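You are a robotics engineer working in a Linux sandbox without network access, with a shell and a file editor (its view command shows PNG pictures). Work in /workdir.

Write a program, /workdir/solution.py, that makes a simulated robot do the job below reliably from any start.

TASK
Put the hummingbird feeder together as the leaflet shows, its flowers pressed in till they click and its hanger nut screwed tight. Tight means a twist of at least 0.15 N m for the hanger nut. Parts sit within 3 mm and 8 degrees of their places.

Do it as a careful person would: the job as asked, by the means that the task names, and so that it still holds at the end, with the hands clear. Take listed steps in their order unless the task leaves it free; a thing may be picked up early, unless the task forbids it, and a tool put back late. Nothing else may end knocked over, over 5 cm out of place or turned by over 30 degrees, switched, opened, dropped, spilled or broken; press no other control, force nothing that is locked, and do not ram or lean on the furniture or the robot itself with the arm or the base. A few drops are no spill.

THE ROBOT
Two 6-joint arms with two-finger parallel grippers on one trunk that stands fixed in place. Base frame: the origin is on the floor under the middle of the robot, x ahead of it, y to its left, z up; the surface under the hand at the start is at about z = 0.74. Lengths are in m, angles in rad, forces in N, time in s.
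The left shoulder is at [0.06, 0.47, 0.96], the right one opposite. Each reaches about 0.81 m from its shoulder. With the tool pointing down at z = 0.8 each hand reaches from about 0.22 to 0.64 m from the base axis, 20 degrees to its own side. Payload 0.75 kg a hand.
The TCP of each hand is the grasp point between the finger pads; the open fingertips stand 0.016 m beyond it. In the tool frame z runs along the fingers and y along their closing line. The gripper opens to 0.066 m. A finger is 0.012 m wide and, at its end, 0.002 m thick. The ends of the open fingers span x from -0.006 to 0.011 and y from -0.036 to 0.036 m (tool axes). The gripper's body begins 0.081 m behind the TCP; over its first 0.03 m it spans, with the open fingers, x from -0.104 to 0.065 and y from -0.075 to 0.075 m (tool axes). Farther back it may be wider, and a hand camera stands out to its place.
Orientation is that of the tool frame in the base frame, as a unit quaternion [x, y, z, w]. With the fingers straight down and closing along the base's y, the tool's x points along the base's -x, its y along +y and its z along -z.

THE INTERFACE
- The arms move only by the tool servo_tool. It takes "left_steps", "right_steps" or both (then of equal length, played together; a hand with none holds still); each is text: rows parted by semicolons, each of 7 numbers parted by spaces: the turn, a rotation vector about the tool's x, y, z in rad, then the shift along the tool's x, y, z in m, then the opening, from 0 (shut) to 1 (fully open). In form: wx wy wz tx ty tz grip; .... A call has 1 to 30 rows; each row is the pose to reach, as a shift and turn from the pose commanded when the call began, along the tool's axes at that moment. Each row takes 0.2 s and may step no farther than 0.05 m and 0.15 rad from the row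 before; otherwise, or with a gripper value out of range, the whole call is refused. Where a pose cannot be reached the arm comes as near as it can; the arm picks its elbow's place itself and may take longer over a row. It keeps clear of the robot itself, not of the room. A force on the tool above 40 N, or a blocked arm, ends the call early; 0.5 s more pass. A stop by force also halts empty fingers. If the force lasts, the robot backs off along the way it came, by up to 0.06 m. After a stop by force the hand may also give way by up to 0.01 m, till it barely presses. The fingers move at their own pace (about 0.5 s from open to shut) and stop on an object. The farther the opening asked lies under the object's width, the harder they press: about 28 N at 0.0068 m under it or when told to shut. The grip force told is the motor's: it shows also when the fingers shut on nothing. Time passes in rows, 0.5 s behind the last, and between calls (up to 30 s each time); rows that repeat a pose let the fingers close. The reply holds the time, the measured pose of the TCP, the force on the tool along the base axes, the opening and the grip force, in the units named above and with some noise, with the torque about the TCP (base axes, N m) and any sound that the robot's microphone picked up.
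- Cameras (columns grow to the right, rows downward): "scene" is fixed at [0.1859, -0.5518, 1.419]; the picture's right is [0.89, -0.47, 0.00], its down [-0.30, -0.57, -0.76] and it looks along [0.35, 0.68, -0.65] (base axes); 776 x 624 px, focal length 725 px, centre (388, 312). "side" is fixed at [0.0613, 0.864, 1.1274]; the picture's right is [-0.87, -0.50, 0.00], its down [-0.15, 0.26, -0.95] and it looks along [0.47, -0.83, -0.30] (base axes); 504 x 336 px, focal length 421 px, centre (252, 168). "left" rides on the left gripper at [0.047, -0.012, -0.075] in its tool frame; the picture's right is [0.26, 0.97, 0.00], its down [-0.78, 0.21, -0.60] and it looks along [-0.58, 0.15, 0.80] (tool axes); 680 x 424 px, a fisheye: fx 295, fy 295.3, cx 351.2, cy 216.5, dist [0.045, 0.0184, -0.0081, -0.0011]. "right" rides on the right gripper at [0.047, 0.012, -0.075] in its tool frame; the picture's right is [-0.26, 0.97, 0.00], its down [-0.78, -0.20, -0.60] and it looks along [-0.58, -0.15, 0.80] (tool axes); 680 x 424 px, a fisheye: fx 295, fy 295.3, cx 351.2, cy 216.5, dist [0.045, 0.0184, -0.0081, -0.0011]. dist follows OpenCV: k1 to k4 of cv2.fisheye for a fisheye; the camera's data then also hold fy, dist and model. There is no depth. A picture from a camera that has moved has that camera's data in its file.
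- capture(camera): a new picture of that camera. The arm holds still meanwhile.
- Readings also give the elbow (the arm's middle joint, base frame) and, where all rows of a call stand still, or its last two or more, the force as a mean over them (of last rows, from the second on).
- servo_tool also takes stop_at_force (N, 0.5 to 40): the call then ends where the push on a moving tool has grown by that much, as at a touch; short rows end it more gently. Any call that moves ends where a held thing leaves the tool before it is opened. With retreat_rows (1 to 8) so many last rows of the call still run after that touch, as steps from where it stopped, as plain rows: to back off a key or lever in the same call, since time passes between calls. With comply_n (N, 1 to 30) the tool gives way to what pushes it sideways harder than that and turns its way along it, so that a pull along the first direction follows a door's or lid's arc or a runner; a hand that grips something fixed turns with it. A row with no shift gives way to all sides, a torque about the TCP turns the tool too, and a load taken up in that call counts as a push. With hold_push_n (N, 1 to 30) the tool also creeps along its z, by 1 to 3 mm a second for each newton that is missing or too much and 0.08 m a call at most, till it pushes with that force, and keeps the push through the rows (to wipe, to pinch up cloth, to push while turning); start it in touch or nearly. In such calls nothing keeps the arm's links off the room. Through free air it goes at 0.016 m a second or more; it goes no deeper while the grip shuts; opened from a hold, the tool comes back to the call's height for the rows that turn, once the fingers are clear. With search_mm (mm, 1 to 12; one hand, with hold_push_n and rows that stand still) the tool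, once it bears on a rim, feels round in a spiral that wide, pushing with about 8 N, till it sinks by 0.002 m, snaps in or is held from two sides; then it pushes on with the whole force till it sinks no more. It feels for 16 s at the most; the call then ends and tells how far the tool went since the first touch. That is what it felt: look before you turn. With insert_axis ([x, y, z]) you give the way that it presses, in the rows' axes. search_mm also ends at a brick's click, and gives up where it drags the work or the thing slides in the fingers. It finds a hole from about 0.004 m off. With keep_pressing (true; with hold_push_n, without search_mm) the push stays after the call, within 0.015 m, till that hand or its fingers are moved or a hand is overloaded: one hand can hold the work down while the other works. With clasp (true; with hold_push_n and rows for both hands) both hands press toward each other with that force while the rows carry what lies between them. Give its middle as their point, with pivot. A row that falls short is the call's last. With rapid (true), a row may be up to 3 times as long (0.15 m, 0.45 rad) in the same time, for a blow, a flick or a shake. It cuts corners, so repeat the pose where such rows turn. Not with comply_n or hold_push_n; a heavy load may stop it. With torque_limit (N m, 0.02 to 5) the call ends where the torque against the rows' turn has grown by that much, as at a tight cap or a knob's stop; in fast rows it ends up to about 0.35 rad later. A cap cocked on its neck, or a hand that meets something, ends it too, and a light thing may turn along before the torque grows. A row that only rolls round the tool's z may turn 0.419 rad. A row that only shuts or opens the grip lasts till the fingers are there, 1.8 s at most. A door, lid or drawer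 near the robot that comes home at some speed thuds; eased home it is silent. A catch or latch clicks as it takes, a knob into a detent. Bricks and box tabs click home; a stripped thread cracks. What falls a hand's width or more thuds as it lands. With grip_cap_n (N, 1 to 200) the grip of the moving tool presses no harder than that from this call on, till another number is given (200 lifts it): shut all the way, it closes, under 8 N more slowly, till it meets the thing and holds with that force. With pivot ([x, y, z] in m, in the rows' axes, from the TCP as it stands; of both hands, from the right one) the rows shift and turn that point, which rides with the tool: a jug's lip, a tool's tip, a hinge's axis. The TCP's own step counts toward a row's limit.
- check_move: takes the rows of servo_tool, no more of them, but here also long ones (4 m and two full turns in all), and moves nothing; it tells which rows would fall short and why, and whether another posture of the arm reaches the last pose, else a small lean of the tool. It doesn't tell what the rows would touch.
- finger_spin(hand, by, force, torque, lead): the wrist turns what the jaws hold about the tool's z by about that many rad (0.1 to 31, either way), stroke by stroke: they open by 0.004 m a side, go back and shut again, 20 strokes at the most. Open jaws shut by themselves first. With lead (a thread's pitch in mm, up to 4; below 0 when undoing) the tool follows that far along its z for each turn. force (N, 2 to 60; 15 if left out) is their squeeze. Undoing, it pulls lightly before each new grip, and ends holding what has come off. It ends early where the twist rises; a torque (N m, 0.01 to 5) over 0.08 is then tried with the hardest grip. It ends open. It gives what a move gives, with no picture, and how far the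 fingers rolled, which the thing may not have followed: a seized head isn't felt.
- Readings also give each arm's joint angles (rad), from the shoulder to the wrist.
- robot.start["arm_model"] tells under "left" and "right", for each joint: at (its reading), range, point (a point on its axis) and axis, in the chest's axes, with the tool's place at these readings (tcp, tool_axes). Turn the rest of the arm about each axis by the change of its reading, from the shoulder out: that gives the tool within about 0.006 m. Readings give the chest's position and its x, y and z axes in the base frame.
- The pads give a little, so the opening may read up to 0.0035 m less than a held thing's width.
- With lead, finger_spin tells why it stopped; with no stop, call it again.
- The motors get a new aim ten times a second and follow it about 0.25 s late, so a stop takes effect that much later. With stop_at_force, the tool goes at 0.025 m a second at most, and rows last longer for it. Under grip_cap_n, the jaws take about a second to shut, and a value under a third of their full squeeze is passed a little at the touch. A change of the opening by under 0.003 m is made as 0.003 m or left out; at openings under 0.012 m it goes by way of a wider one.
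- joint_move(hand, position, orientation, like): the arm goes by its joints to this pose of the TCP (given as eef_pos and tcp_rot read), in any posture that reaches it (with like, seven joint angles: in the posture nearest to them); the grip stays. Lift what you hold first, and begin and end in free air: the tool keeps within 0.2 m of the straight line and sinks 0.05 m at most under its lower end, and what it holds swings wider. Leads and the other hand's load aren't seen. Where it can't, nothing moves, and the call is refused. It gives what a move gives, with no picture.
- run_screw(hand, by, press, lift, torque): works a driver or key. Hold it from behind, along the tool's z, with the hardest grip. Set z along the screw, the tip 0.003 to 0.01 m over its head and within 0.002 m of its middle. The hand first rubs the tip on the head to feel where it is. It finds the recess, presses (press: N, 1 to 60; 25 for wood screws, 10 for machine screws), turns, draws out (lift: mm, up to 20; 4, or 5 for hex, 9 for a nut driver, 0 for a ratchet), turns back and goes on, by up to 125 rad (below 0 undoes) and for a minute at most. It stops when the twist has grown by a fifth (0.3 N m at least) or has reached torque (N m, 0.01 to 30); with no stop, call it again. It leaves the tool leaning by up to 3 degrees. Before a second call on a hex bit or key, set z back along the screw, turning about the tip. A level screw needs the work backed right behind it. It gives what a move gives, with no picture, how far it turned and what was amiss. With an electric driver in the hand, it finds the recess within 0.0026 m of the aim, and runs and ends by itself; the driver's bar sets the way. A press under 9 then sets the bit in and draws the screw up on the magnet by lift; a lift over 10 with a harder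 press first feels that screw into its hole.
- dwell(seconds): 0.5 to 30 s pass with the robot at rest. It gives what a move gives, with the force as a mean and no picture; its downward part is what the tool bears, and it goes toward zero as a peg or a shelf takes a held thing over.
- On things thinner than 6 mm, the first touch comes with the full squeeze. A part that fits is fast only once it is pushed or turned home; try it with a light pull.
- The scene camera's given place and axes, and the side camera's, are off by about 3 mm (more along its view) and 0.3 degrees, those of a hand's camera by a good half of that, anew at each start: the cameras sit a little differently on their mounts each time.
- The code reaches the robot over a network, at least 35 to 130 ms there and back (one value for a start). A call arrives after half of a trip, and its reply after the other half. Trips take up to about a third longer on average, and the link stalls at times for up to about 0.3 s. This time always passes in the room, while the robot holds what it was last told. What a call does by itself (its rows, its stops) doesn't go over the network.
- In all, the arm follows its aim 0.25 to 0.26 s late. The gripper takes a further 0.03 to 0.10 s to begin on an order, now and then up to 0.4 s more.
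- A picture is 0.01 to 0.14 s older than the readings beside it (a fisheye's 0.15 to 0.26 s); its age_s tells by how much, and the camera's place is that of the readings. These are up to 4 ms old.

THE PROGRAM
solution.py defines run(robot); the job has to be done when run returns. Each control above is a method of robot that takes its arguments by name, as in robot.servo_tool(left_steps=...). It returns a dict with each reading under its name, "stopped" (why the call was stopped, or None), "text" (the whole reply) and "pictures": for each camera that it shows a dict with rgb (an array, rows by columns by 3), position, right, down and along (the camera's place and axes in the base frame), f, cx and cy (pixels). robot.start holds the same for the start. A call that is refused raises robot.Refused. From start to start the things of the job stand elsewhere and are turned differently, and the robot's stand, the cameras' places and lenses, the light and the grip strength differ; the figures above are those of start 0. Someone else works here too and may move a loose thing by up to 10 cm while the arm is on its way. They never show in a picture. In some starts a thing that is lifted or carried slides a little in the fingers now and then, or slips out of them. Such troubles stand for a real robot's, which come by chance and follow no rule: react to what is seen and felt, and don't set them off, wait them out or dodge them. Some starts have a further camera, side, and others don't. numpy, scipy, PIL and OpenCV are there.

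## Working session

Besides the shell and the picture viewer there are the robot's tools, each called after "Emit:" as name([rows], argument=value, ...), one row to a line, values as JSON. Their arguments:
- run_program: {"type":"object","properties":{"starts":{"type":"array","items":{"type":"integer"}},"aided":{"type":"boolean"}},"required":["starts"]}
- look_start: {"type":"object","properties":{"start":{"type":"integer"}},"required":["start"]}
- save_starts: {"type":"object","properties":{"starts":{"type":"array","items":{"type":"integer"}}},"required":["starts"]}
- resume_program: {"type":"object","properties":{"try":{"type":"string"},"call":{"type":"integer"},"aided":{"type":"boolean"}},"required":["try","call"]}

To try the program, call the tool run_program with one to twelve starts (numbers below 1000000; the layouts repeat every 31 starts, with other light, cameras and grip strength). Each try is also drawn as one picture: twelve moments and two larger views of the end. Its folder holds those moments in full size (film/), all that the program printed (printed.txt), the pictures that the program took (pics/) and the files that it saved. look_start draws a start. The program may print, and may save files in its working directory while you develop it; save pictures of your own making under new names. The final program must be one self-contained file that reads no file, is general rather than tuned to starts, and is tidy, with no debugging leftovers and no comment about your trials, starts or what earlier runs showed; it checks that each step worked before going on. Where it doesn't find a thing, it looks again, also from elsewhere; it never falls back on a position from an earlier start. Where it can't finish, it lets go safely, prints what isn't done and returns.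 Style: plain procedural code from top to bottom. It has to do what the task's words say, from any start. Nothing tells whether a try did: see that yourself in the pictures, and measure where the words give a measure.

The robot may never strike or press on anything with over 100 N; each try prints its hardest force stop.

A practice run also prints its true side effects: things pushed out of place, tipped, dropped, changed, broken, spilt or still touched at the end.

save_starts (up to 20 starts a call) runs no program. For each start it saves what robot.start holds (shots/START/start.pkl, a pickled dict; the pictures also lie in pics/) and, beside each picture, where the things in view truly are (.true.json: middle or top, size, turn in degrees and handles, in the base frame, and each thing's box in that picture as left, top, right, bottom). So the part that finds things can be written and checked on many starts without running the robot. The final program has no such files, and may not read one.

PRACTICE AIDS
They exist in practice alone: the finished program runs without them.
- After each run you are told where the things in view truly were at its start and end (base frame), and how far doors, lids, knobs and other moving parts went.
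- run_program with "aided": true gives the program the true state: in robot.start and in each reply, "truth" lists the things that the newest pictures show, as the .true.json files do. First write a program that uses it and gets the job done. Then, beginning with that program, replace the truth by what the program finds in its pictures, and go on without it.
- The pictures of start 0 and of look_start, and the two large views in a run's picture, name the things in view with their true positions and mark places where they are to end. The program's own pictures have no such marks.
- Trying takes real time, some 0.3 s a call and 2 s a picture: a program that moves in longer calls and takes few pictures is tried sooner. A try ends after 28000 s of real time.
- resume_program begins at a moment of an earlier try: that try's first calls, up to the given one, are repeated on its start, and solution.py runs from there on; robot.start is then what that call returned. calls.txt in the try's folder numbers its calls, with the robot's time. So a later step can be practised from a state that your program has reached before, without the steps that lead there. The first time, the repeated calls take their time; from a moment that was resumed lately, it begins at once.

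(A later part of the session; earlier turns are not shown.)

View /workdir/view/a.png

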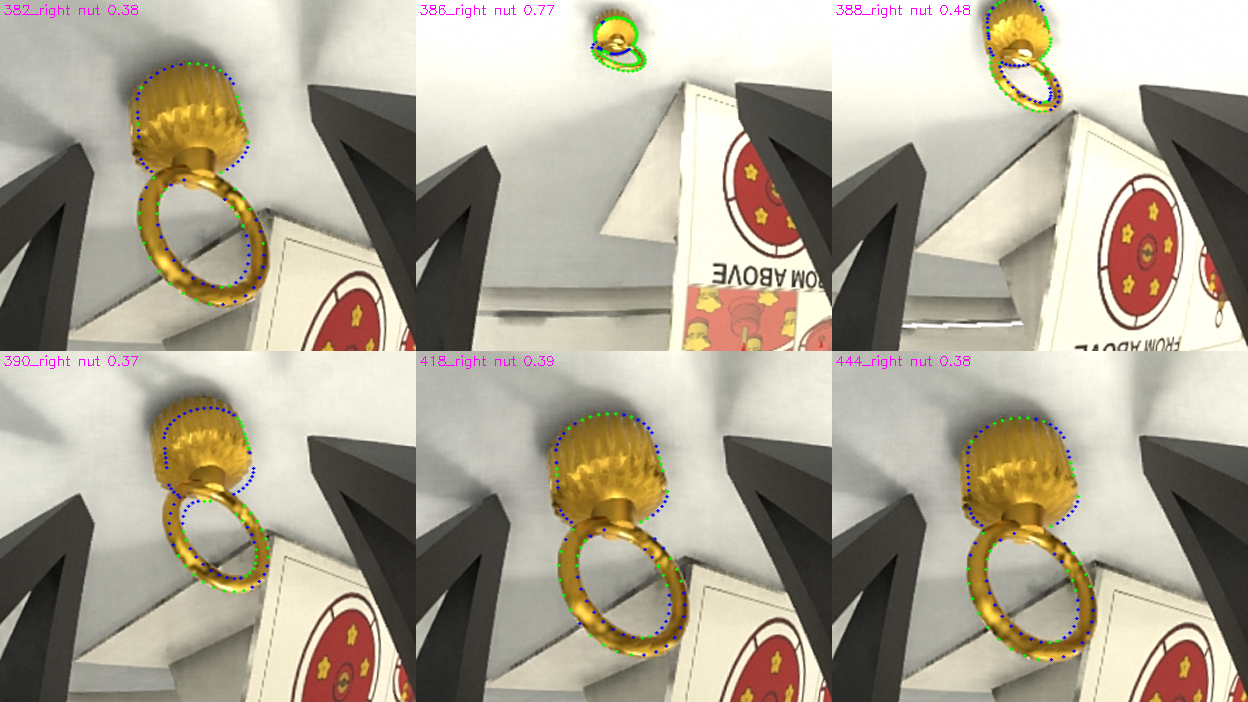

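View /workdir/view/b.png

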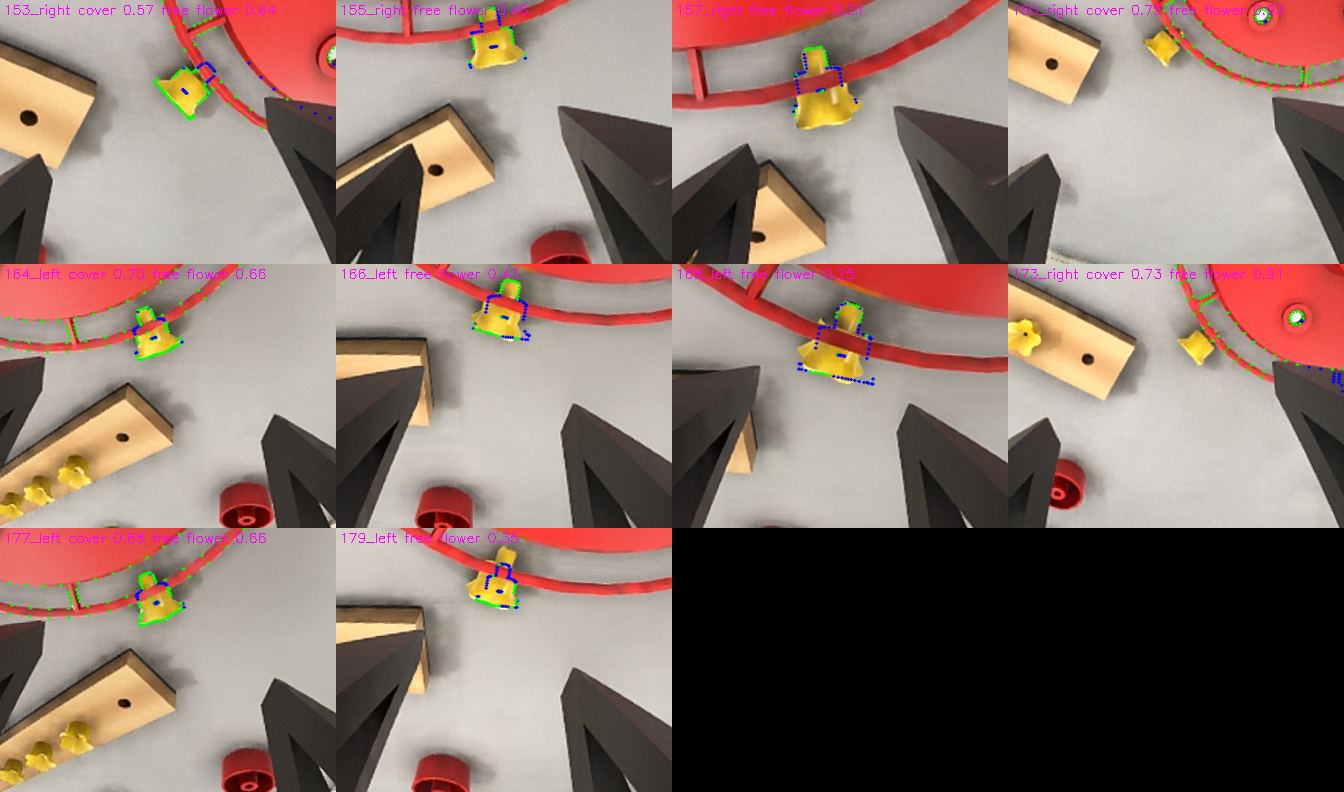

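```bash
cd /workdir && cat build.sh && wc -l src/*.py && cat src/a_vision.py
```

```text
#!/bin/sh
# ./build.sh final | ./build.sh [job file]
cd /workdir
if [ "$1" = final ]; then cat src/a_vision.py src/b_motion.py src/c_job.py > solution.py
else cat src/a_vision.py src/b_motion.py ${@:-src/c_job.py} src/z_dev.py > solution.py; fi
python3 -m py_compile solution.py && wc -l solution.py
  510 src/a_vision.py
  221 src/b_motion.py
  733 src/c_job.py
  126 src/z_dev.py
 1590 total
"""Assemble the hummingbird feeder: cover, five flowers, ant moat cup, hanger nut.

The arms' readings are some degrees off, so every part is measured in pictures by
fitting its outline, and each hand is steered by what a hand camera sees.
Lengths are in m and angles in rad. A pose is (rotation matrix, position); a part's
origin lies on its axis, at its foot.
"""
import time

import cv2
import numpy as np
from scipy.ndimage import gaussian_filter1d
from scipy.spatial.transform import Rotation

UP = np.array([0.0, 0.0, 1.0])
DEG = np.pi / 180
FIFTH = 2 * np.pi / 5

# The table, the height at which the hands cross it, and the places that they look at to search it.
TABLE = 0.74
TABLE_X = (0.17, 0.80)
TABLE_Y = (-0.50, 0.62)
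CLEAR = 0.92
SPOTS = [np.array([x, y, TABLE]) for x in (0.33, 0.55) for y in (-0.3, -0.1, 0.1, 0.35)]

# The sizes of the parts.
ROD_TOP = 0.098
PORT_RADIUS = 0.0548
PORT_TOP = 0.0142
SLOT_PITCH = 0.047
SLOT_FLOOR = 0.009
FLOWER_TOP = 0.024
FLOWER_MIDDLE = UP * 0.016
NUT_RADIUS = 0.0129
NUT_BODY = 0.016
RADIUS = {"dish": 0.079, "cover": 0.103, "holder": 0.122, "cup": 0.025, "nut": 0.016, "flower": 0.013}
YAW_PERIOD = {"cover": FIFTH, "flower": FIFTH, "nut": np.pi}

# The cover's height on the dish. Over the cover: where a part is seated, and where it touches if it misses.
COVER_SEAT = 0.027
SEAT = {"flower": 0.006, "cup": 0.030, "nut": 0.064}
TOUCH = {"flower": PORT_TOP, "cup": ROD_TOP - COVER_SEAT, "nut": ROD_TOP - COVER_SEAT}

# The tilts at which a loose flower rests, and the slant of the fingers that take one from its side.
LYING = 76 * DEG
RESTS = np.array([0.0, LYING, np.pi])
SLANT = 50 * DEG

# How the parts are gripped, and the twist that tightens the nut (N m).
GRASP_HEIGHT = {"dish": 0.075, "cover": 0.024, "flower": 0.0225, "cup": 0.017, "nut": 0.012, "ring": 0.030}
GRASP_TILT = {"dish": 0.0, "cover": 0.0, "flower": 0.15, "cup": 0.15, "nut": 0.1}
OPEN = 0.066
OPENING = {"dish": OPEN, "cover": OPEN, "flower": 0.042, "free flower": 0.042, "cup": OPEN, "nut": 0.06, "ring": 0.042}
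WIDTHS = {"dish": (0.002, 0.008), "cover": (0.023, 0.037), "flower": (0.017, 0.029), "free flower": (0.011, 0.029),
          "cup": (0.038, 0.056), "nut": (0.02, 0.032)}
TWIST = 0.29

# The arms: half the friction's dead band in the three big joints, and an upward force that is more than friction (N).
DEAD_BAND = np.array([0.003, 0.011, 0.005])
BEARING = 10.0

# Points of the tool, and a row that stands still.
PINCH = np.array([0.003, 0.0, 0.009])
TIPS = np.array([0.0, 0.0, 0.016])
STILL = np.zeros(6)

# Where to aim after a miss: outward and to the left in the arm's plane.
RETRIES = np.array([[0, 0, 0], [-1, 0, 0], [0, 1, 0], [0, -1, 0], [1, 0, 0]])


class Unfinished(Exception):
    """A step of the job could not be done."""


# ---------------------------------------------------------------- geometry

def unit(v):
    return v / np.linalg.norm(v, axis=-1, keepdims=True)


def turn(vector):
    return Rotation.from_rotvec(vector).as_matrix()


def turn_vector(matrix):
    return Rotation.from_matrix(matrix).as_rotvec()


def heading(angle):
    angle = np.asarray(angle, float)
    return np.stack([np.cos(angle), np.sin(angle), 0 * angle], -1)


def bearing(v):
    return np.arctan2(v[1], v[0])


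def wrap(angle, period=2 * np.pi):
    return (angle + period / 2) % period - period / 2


def level_pose(position, yaw=0.0):
    return turn(UP * yaw), np.array(position, float)


def compose(a, b):
    return a[0] @ b[0], a[0] @ b[1] + a[1]


def invert(a):
    return a[0].T, -a[0].T @ a[1]


def place(pose, points):
    return np.asarray(points) @ pose[0].T + pose[1]


def flat_distance(a, b):
    return np.linalg.norm((np.asarray(a) - b)[..., :2], axis=-1)


def lean(a, b=UP):
    return np.arccos(np.clip(a @ b, -1, 1))


def level_grid(x_range, y_range, z, step):
    return np.stack(np.meshgrid(np.arange(*x_range, step), np.arange(*y_range, step), [z]), -1).reshape(-1, 3)


def crossing(eyes, points):
    """Where the lines of sight from the eyes through the points meet."""
    across = [np.eye(3) - np.outer(sight, sight) for sight in unit(np.array(points) - eyes)]
    return np.linalg.solve(sum(across), sum(a @ eye for a, eye in zip(across, eyes)))


# ---------------------------------------------------------------- pictures

def camera_pose(picture):
    axes = np.stack([picture["right"], picture["down"], picture["along"]], 1)
    return Rotation.from_matrix(axes).as_matrix(), np.array(picture["position"], float)


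def make_view(picture):
    """Colour channels relative to the grey of the table, with the camera's data."""
    rgb = picture["rgb"].astype(np.float32)
    top = rgb.max(2)
    grey = (top - rgb.min(2) < 0.3 * top) & (top > 70)
    rgb /= np.median(rgb[grey], axis=0) if grey.sum() > 1000 else 150.0
    r, g, b = cv2.split(rgb)
    smooth = cv2.GaussianBlur(rgb, (0, 0), 1.2)
    dark = cv2.morphologyEx(np.uint8(smooth.max(2) < 0.4), cv2.MORPH_OPEN, np.ones((7, 7), np.uint8))
    count, labels, stats, _ = cv2.connectedComponentsWithStats(dark)
    robot_parts = np.isin(labels, [i for i in range(1, count) if stats[i, cv2.CC_STAT_AREA] > 2500])
    axes, eye = camera_pose(picture)
    return {
        "axes": axes,
        "eye": eye,
        "focal": np.array([picture["f"], picture.get("fy", picture["f"])]),
        "centre": np.array([picture["cx"], picture["cy"]]),
        "dist": picture.get("dist"),
        "hidden": cv2.dilate(np.float32(robot_parts), np.ones((7, 7), np.uint8)),
        "light": (r + g + b) / 3,
        "r": r,
        "red": r - g,
        "warm": r - b,
        "yellow": g - b,
        "petal": g - 0.35 * r - 0.65 * b,
        "rgb": rgb,
    }


def pixels(view, points):
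    q = (points - view["eye"]) @ view["axes"]
    if view["dist"] is None:
        return q[..., :2] / np.maximum(q[..., 2:], 1e-3) * view["focal"] + view["centre"]
    radius = np.hypot(q[..., 0], q[..., 1]) + 1e-12
    angle = np.minimum(np.arctan2(radius, q[..., 2]), 1.5)
    bent = angle * np.polyval([*view["dist"][::-1], 1.0], angle ** 2)
    return q[..., :2] * (bent / radius)[..., None] * view["focal"] + view["centre"]


def sample(image, uv, outside=0.0):
    flat = np.clip(uv, -10, 5000).astype(np.float32).reshape(-1, 2)
    padded = np.resize(flat, (-(-len(flat) // 1024), 1024, 2))
    values = cv2.remap(image, padded, None, cv2.INTER_LINEAR, borderValue=float(outside))
    return values.ravel()[:len(flat)].reshape(uv.shape[:-1])


def colour_mask(view, colour):
    """1 where a pixel has the colour, 0 where not."""
    if "is_" + colour not in view:
        r, g, b = cv2.split(cv2.GaussianBlur(view["rgb"], (0, 0), 0.8))
        if colour == "red":
            mask = (r - g > 0.1 * r + 0.03) & (g - b < 0.3 * (r - g))
        elif colour == "yellow":
            mask = (g - b > 0.5 * g + 0.03) & (g > 0.68 * r)
        else:
            mask = (r - b > 0.22 * r + 0.03) & (g - b > 0.6 * (r - g)) & (r > 0.95 * g)
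        view["is_" + colour] = np.float32(mask)
    return view["is_" + colour]


# ---------------------------------------------------------------- outlines of the parts

def circle(radius, z, count, centre=(0.0, 0.0)):
    out = heading((np.arange(count) + 0.5) * 2 * np.pi / count)
    return out * radius + [centre[0], centre[1], z], np.cross(UP, out), out


def segment(a, b, count):
    a, b = np.array(a, float), np.array(b, float)
    return a + (b - a) * (np.arange(count)[:, None] + 0.5) / count, np.tile(unit(b - a), (count, 1))


def crease(points, tangents, outward, eye, keep=None):
    """Points of a sharp edge with the direction across it, as seen from the eye."""
    across = unit(np.cross(tangents, points - eye))
    across *= np.where((across * outward).sum(1) < 0, -1, 1)[:, None]
    return (points, across) if keep is None else (points[keep], across[keep])


def rim(radius, z, count, eye, side=0, centre=(0.0, 0.0)):
    """A round edge: all of it (side 0), the half that faces the eye (1) or the far half (-1)."""
    points, tangents, out = circle(radius, z, count, centre)
    return crease(points, tangents, out, eye, side * (unit(eye - points) * out).sum(1) >= 0.03 * abs(side))


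def tube(points, tangents, radius, eye):
    """Both flanks of a round bar."""
    sight = points - eye
    sight -= tangents * (sight * tangents).sum(1, keepdims=True)
    sine = np.minimum(radius / np.linalg.norm(sight, axis=1, keepdims=True), 0.99)
    side = unit(np.cross(tangents, sight)) * np.sqrt(1 - sine ** 2)
    across = np.vstack([side - unit(sight) * sine, -side - unit(sight) * sine])
    return np.vstack([points, points]) + radius * across, across


def petal_radius(angle):
    return 0.01192 + 0.00159 * np.cos(5 * angle)


def unhidden(edges, eye, is_solid):
    """Those points of the edges past which the eye sees the background and not the part itself."""
    points, across = (np.vstack(part) for part in zip(*edges))
    past = (points + across * 0.0007)[:, None] + unit(points - eye)[:, None] * np.linspace(-0.045, 0.045, 91)[:, None]
    clear = ~is_solid(*np.moveaxis(past, -1, 0)).any(1)
    return points[clear], across[clear]


def in_flower(x, y, z):
    flare = np.clip((z - 0.018) / 0.0043, 0, 1)
    width = 0.00865 + (petal_radius(np.arctan2(y, x)) - 0.00865) * flare
    return (z > 0) & (z < FLOWER_TOP) & (np.hypot(x, y) < np.where(z < 0.0094, 0.0035, width))


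def in_nut(x, y, z):
    width = np.interp(z, [NUT_BODY, 0.02, 0.023, 0.024], [NUT_RADIUS, 0.004, 0.004, 0])
    body = (z > NUT_BODY - 0.001) & (np.hypot(x, y) < width)
    return body | (np.hypot(np.hypot(x, z - 0.037) - 0.014, y) < 0.0018)


def flower_outline(eye, with_stem):
    angle = np.arange(50) * FIFTH / 10
    points = heading(angle) * petal_radius(angle)[:, None] + UP * FLOWER_TOP
    tangents = unit(np.roll(points, -1, 0) - np.roll(points, 1, 0))
    out = np.cross(tangents, UP)
    points[((eye - points) * out).sum(1) > 0, 2] -= 0.0017
    edges = [crease(points, tangents, out, eye), rim(0.00865, 0.0094, 28, eye),
             tube(*segment(UP * 0.0105, UP * 0.017, 4), 0.00865, eye)]
    if with_stem:
        edges += [rim(0.003, 0.0, 14, eye), tube(*segment(UP * 0.001, UP * 0.008, 5), 0.004, eye)]
    return [(unhidden(edges, eye, in_flower), "petal", 1), (rim(0.00135, 0.0169, 8, eye), "light", -1)]


def nut_outline(eye):
    """From above the brass flank mirrors the table, so that only the shoulder shows an edge."""
    angle = np.linspace(-0.9, np.pi + 0.9, 26)
    out = np.stack([np.cos(angle), 0 * angle, np.sin(angle)], 1)
    edges = [tube(out * 0.014 + UP * 0.037, np.cross([0, 1.0, 0], out), 0.0017, eye)]
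    if lean(unit(eye)) < 0.6:
        edges += [rim(NUT_RADIUS, NUT_BODY, 60, eye)]
    else:
        edges += [rim(NUT_RADIUS, NUT_BODY, 40, eye, -1), rim(NUT_RADIUS, 0.0, 40, eye, 1),
                  tube(*segment(UP * 0.002, UP * 0.012, 5), NUT_RADIUS, eye)]
    return [(unhidden(edges, eye, in_nut), "yellow", 1)]


def cover_outline(eye):
    edges = [(tube(*circle(0.1003, 0.0075, 60)[:2], 0.0022, eye), "red", 1),
             (rim(0.0839, 0.0086, 60, eye, -1), "red", 1)]
    for k in range(5):
        out = heading((k + 0.5) * FIFTH)
        edges += [(rim(0.00436, 0.0119, 12, eye, 0, heading(k * FIFTH) * PORT_RADIUS), "red", -1),
                  (tube(*segment(out * 0.087 + UP * 0.0074, out * 0.096 + UP * 0.0074, 4), 0.0019, eye), "red", 1)]
    return edges


def dish_outline(eye):
    tip = crease(*circle(0.0018, ROD_TOP, 12), eye)
    far = (tip[0] * eye)[:, :2].sum(1) < -0.7 * 0.0018 * np.linalg.norm(eye[:2])
    return [(rim(0.0785, 0.0341, 90, eye), "light", 1), (rim(0.0522, -0.0005, 40, eye), "light", -1),
            (tube(*segment(UP * 0.04, UP * 0.094, 18), 0.0026, eye), "warm", 1),
            ((tip[0][far], tip[1][far]), "warm", 1)]


def cup_outline(eye):
    return [(rim(0.0245, 0.026, 40, eye, -1), "red", 1), (rim(0.0219, 0.026, 40, eye), "r", -1),
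            (rim(0.0233, 0.0033, 40, eye, 1), "red", 1),
            (tube(*segment(UP * 0.006, UP * 0.014, 3), 0.0237, eye), "red", 1),
            (tube(*segment(UP * 0.015, UP * 0.024, 3), 0.0242, eye), "red", 1),
            (rim(0.00784, 0.028, 16, eye), "r", 1), (rim(0.00322, 0.028, 10, eye), "r", -1)]


def holder_outline(eye):
    edges = []
    for axis, half, count in ((heading(0), 0.025, 10), (heading(np.pi / 2), 0.119, 36)):
        for out in (axis, -axis):
            middle, along = out * (0.144 - half), np.cross(UP, out) * half
            foot, top = (crease(*segment(middle - along + UP * z, middle + along + UP * z, count), out, eye)
                         for z in (0.0, 0.018))
            facing = (eye - middle) @ out
            edges.append((foot if facing > 0 else top, "warm", 1))
            if facing > 0.03:
                edges.append((top, "r", 1))
    return edges


def fingers_outline(eye):
    corners = np.array([[-0.02046, 0.0382, -0.04], [-0.0016, 0.0331, 0.0132],
                        [0.00905, 0.03585, 0.0138], [0.0144, 0.04625, -0.012]])
    edges = []
    for side in (1, -1):
        a, b, c, d = corners * [1, side, 1]
        edges += [(crease(*segment(a, b, 24), [0, -side, 0], eye), "light", -1),
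                  (crease(*segment(c, d, 16), [0, side, 1], eye), "light", -1)]
    return edges


def outline(kind, eye):
    """The edges of a part in its own frame: (points, across), channel, and 1 if the channel falls across them."""
    if kind in ("flower", "free flower"):
        return flower_outline(eye, with_stem=kind == "free flower")
    return {"nut": nut_outline, "cover": cover_outline, "dish": dish_outline, "cup": cup_outline,
            "holder": holder_outline, "fingers": fingers_outline}[kind](eye)


# ---------------------------------------------------------------- fitting outlines to pictures

def measure_edges(view, kind, pose, window):
    """For the outline's points in view: where they are, and how many pixels off the picture has the edge."""
    edges = outline(kind, place(invert(pose), view["eye"]))
    points = place(pose, np.vstack([e[0][0] for e in edges]))
    across = np.vstack([e[0][1] for e in edges]) @ pose[0].T
    scale = np.linalg.norm(points - view["eye"], axis=1) / view["focal"][0]
    uv = pixels(view, points)
    step = pixels(view, points + across * scale[:, None]) - uv
    steps = np.arange(-window - 2, window + 2.01, 0.5)
    lines = uv[:, None] + steps[:, None] * step[:, None]
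    bundle = lines + np.array([-1, 0, 1])[:, None, None, None] * (step[:, ::-1] * [1, -1])[:, None]
    profile = np.zeros(lines.shape[:2])
    first = 0
    for (part, _), channel, sign in edges:
        if len(part):
            rows = slice(first, first + len(part))
            profile[rows] = -sign * sample(view[channel], bundle[:, rows]).mean(0)
            first += len(part)
    slope = 2 * gaussian_filter1d(profile, 1.2, axis=1, order=1, mode="nearest")
    hidden = sample(view["hidden"], lines + 2 * np.sign(lines - view["centre"]), 1.0) > 0.1
    slope[hidden] = 0
    i = np.arange(len(points))
    k = np.argmax((slope * np.exp(-0.35 * (steps / window) ** 2))[:, 3:-3], 1) + 3
    for _ in range(2):
        k = k + (slope[i, k + 1] > slope[i, k]) - 1 * (slope[i, k - 1] > slope[i, k])
    a, b, c = slope[i, k - 1], slope[i, k], slope[i, k + 1]
    offset = steps[k] + 0.5 * np.clip(0.5 * (a - c) / np.minimum(a - 2 * b + c, -1e-9), -1, 1)
    shown = ~hidden[:, len(steps) // 2]
    found = shown & (b > 0.02) & (a > 0) & (c > 0)
    return points, across / scale[:, None], offset, found, shown


def fit(view, kind, guess, slack, windows=(10, 6, 4, 3, 2, 2), pivot=None):
    """Fit a part's outline, starting at the guess.

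    slack tells how far off the guess may be: tilt, yaw, sideways, height. The tilt is about the pivot.
    Gives the pose, the change that led to it, the share of the outline that agrees and the share in view.
    """
    pivot = guess[1] if pivot is None else pivot
    prior = np.diag(1 / np.array(slack, float)[[0, 0, 1, 2, 2, 3]] ** 2)
    change, pose = np.zeros(6), guess
    for window in windows:
        points, across, offset, found, shown = measure_edges(view, kind, pose, window)
        rows = np.column_stack([np.cross(points - pivot, across)[:, :2],
                                np.cross(points - pose[1], across) @ pose[0][:, 2], across])[found]
        step = np.zeros(6)
        for spread in max(0.5, window / 4) * np.array([4, 3, 2, 1.5, 1, 1, 1]):
            weighted = rows.T / (1 + ((offset[found] - rows @ step) / spread) ** 2) / max(0.7, window / 4) ** 2
            step = np.linalg.solve(weighted @ rows + prior, weighted @ offset[found] - prior @ change)
        change += step
        tilt = turn([change[0], change[1], 0])
        pose = tilt @ guess[0] @ turn(UP * change[2]), pivot + tilt @ (guess[1] + change[3:] - pivot)
    agree = (abs(offset[found] - rows @ step) < max(1.0, window / 3)).sum()
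    return {"pose": pose, "guess": guess, "change": change, "shown": shown.mean(), "votes": agree - 0.3 * shown.sum(),
            "score": agree / (shown.sum() + 0.25 * (~shown).sum() + 5)}


def fit_any_yaw(view, kind, guess, slack, windows=(16, 10, 6, 4, 3, 2, 2), pivot=None):
    period = YAW_PERIOD.get(kind)
    yaws = [0.0] if period is None else np.arange(6) * period / 6
    starts = [(guess[0] @ turn(UP * yaw), guess[1]) for yaw in yaws]
    fits = [fit(view, kind, start, slack, windows, pivot) for start in starts]
    return max(fits, key=lambda result: result["votes"])


def tumbled(middle, yaw, tilt):
    """The pose of a flower that is tilted so that its stem points toward the yaw."""
    axes = turn(UP * yaw) @ turn([0, -tilt, 0])
    return axes, middle - axes @ FLOWER_MIDDLE


def merit(result):
    """Of the poses of a fallen flower that have the same outline, the likeliest is a natural rest over the table."""
    sunk = max(0.0, TABLE - place(result["pose"], FLOWER_MIDDLE)[2])
    return result["score"] - 0.2 * abs(RESTS - lean(result["pose"][0][:, 2])).min() - 20 * sunk


def fit_fallen(view, middle):
    """Fit a flower that may lie any way round."""
    def fit_from(start):
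        axes, eye = compose(invert(start), (view["axes"], view["eye"]))
        result = fit(dict(view, axes=axes, eye=eye), "free flower", level_pose(np.zeros(3)), (0.3, 0.3, 0.01, 0.01),
                     search_windows(view, "flower", start[1]), FLOWER_MIDDLE)
        return dict(result, pose=compose(start, result["pose"]))

    fits = []
    for first in (0, 15):
        fits += [fit_from(tumbled(middle, yaw * DEG, tilt)) for yaw in range(first, 360, 30) for tilt in (*RESTS, 2.3)]
        fits.append(fit_from(max(fits, key=merit)["pose"]))
        middle = place(fits[-1]["pose"], FLOWER_MIDDLE)
    return max(fits, key=merit)


def search_pattern(kind):
    """The part's colour, points that should show it, points around that shouldn't, and the grid step."""
    if kind == "cover":
        inner = np.vstack([circle(r, 0.012, n)[0] for r, n in ((0.03, 6), (0.075, 14))])
        return "red", inner, circle(0.118, 0.005, 16)[0], 0.008
    if kind == "cup":
        inner = np.vstack([circle(0.019, z, 8)[0] for z in (0.008, 0.026)])
        return "red", inner, circle(0.04, 0.014, 14)[0], 0.004
    if kind == "nut":
        inner = np.vstack([circle(0.009, z, 6)[0] for z in (0.004, 0.013)])
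        return "brass", inner, np.vstack([circle(r, 0.006, 10)[0] for r in (0.024, 0.034)]), 0.003
    if kind == "flower":
        return "yellow", circle(0.006, 0.009, 8)[0], circle(0.024, 0.009, 10)[0], 0.003
    if kind == "dish":
        around = np.vstack([circle(r, z, 6)[0] for r, z in ((0.016, 0.05), (0.016, 0.08), (0.035, 0.02))])
        return "brass", segment(UP * 0.037, UP * 0.095, 10)[0], around, 0.002
    x = np.linspace(-0.108, 0.108, 7)
    inner = [[u, v, 0.018] for u in x for v in (-0.016, 0.016)]
    sides = [[u, v, 0.009] for u in x for v in (-0.048, 0.048)]
    ends = [[u, v, 0.009] for u in (-0.14, 0.14) for v in (-0.015, 0, 0.015)]
    return "brass", np.array(inner), np.array(sides + ends), 0.008


def candidates(view, kind, z, near, within, avoid=(), most=5):
    """Level poses at height z at which the picture has a patch of the part's colour and size."""
    colour, inner, around, step = search_pattern(kind)
    mask = colour_mask(view, colour)
    grid = level_grid(TABLE_X, TABLE_Y, z, step)
    grid = grid[flat_distance(grid, near) < within]
    for centre, radius in avoid:
        grid = grid[flat_distance(grid, centre) > radius]
    close = cv2.dilate(mask, np.ones((25, 25) if kind in ("cover", "holder") else (5, 5), np.uint8))
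    grid = grid[sample(close, pixels(view, grid + UP * inner[:, 2].mean())) > 0]
    if not len(grid):
        return []
    likely = np.where(view["hidden"] > 0, np.float32(0.3), mask)
    yaws = np.arange(0, 180, 10) * DEG if kind == "holder" else [0.0]
    scores = np.array([sample(likely, pixels(view, grid[:, None] + inner @ turn(UP * yaw).T), 0.3).mean(1)
                       - sample(likely, pixels(view, grid[:, None] + around @ turn(UP * yaw).T), 0.3).mean(1)
                       for yaw in yaws])
    best, poses = scores.max(0), []
    while len(poses) < most and best.max() > 0.3:
        i = np.argmax(best)
        poses.append(level_pose(grid[i], yaws[np.argmax(scores[:, i])]))
        best[flat_distance(grid, grid[i]) < min(RADIUS[kind], 0.04)] = -1
    return sorted(poses, key=lambda pose: flat_distance(pose[1], near)) if kind == "flower" else poses


def search_windows(view, kind, position):
    size = RADIUS[kind] * view["focal"][0] / np.linalg.norm(position - view["eye"])
    return np.maximum(2, np.round(min(0.3 * size, 20) * np.array([1, 0.7, 0.45, 0.3, 0.2, 0.1, 0.1])))


def is_sane(result, doubt):
    return (np.hypot(*result["change"][:2]) < 2.5 * doubt[0] + 0.02 and abs(result["change"][5]) < 3 * doubt[1] + 0.008
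            and result["shown"] > 0.3)


def find(view, kind, z, doubt, near=np.zeros(3), within=2.0, avoid=()):
    """The best fit of a part that stands level at height z, or None. doubt: the camera's tilt and height error."""
    best = None
    for guess in candidates(view, kind, z, near, within, avoid):
        slack = (doubt[0], 0.3, 0.03, doubt[1])
        result = fit_any_yaw(view, kind, guess, slack, search_windows(view, kind, guess[1]), view.get("pivot"))
        if is_sane(result, doubt) and (best is None or result["score"] > best["score"]):
            best = result
        if best is not None and best["score"] > 0.75:
            break
    return best if best is not None and best["score"] > 0.45 else None
```

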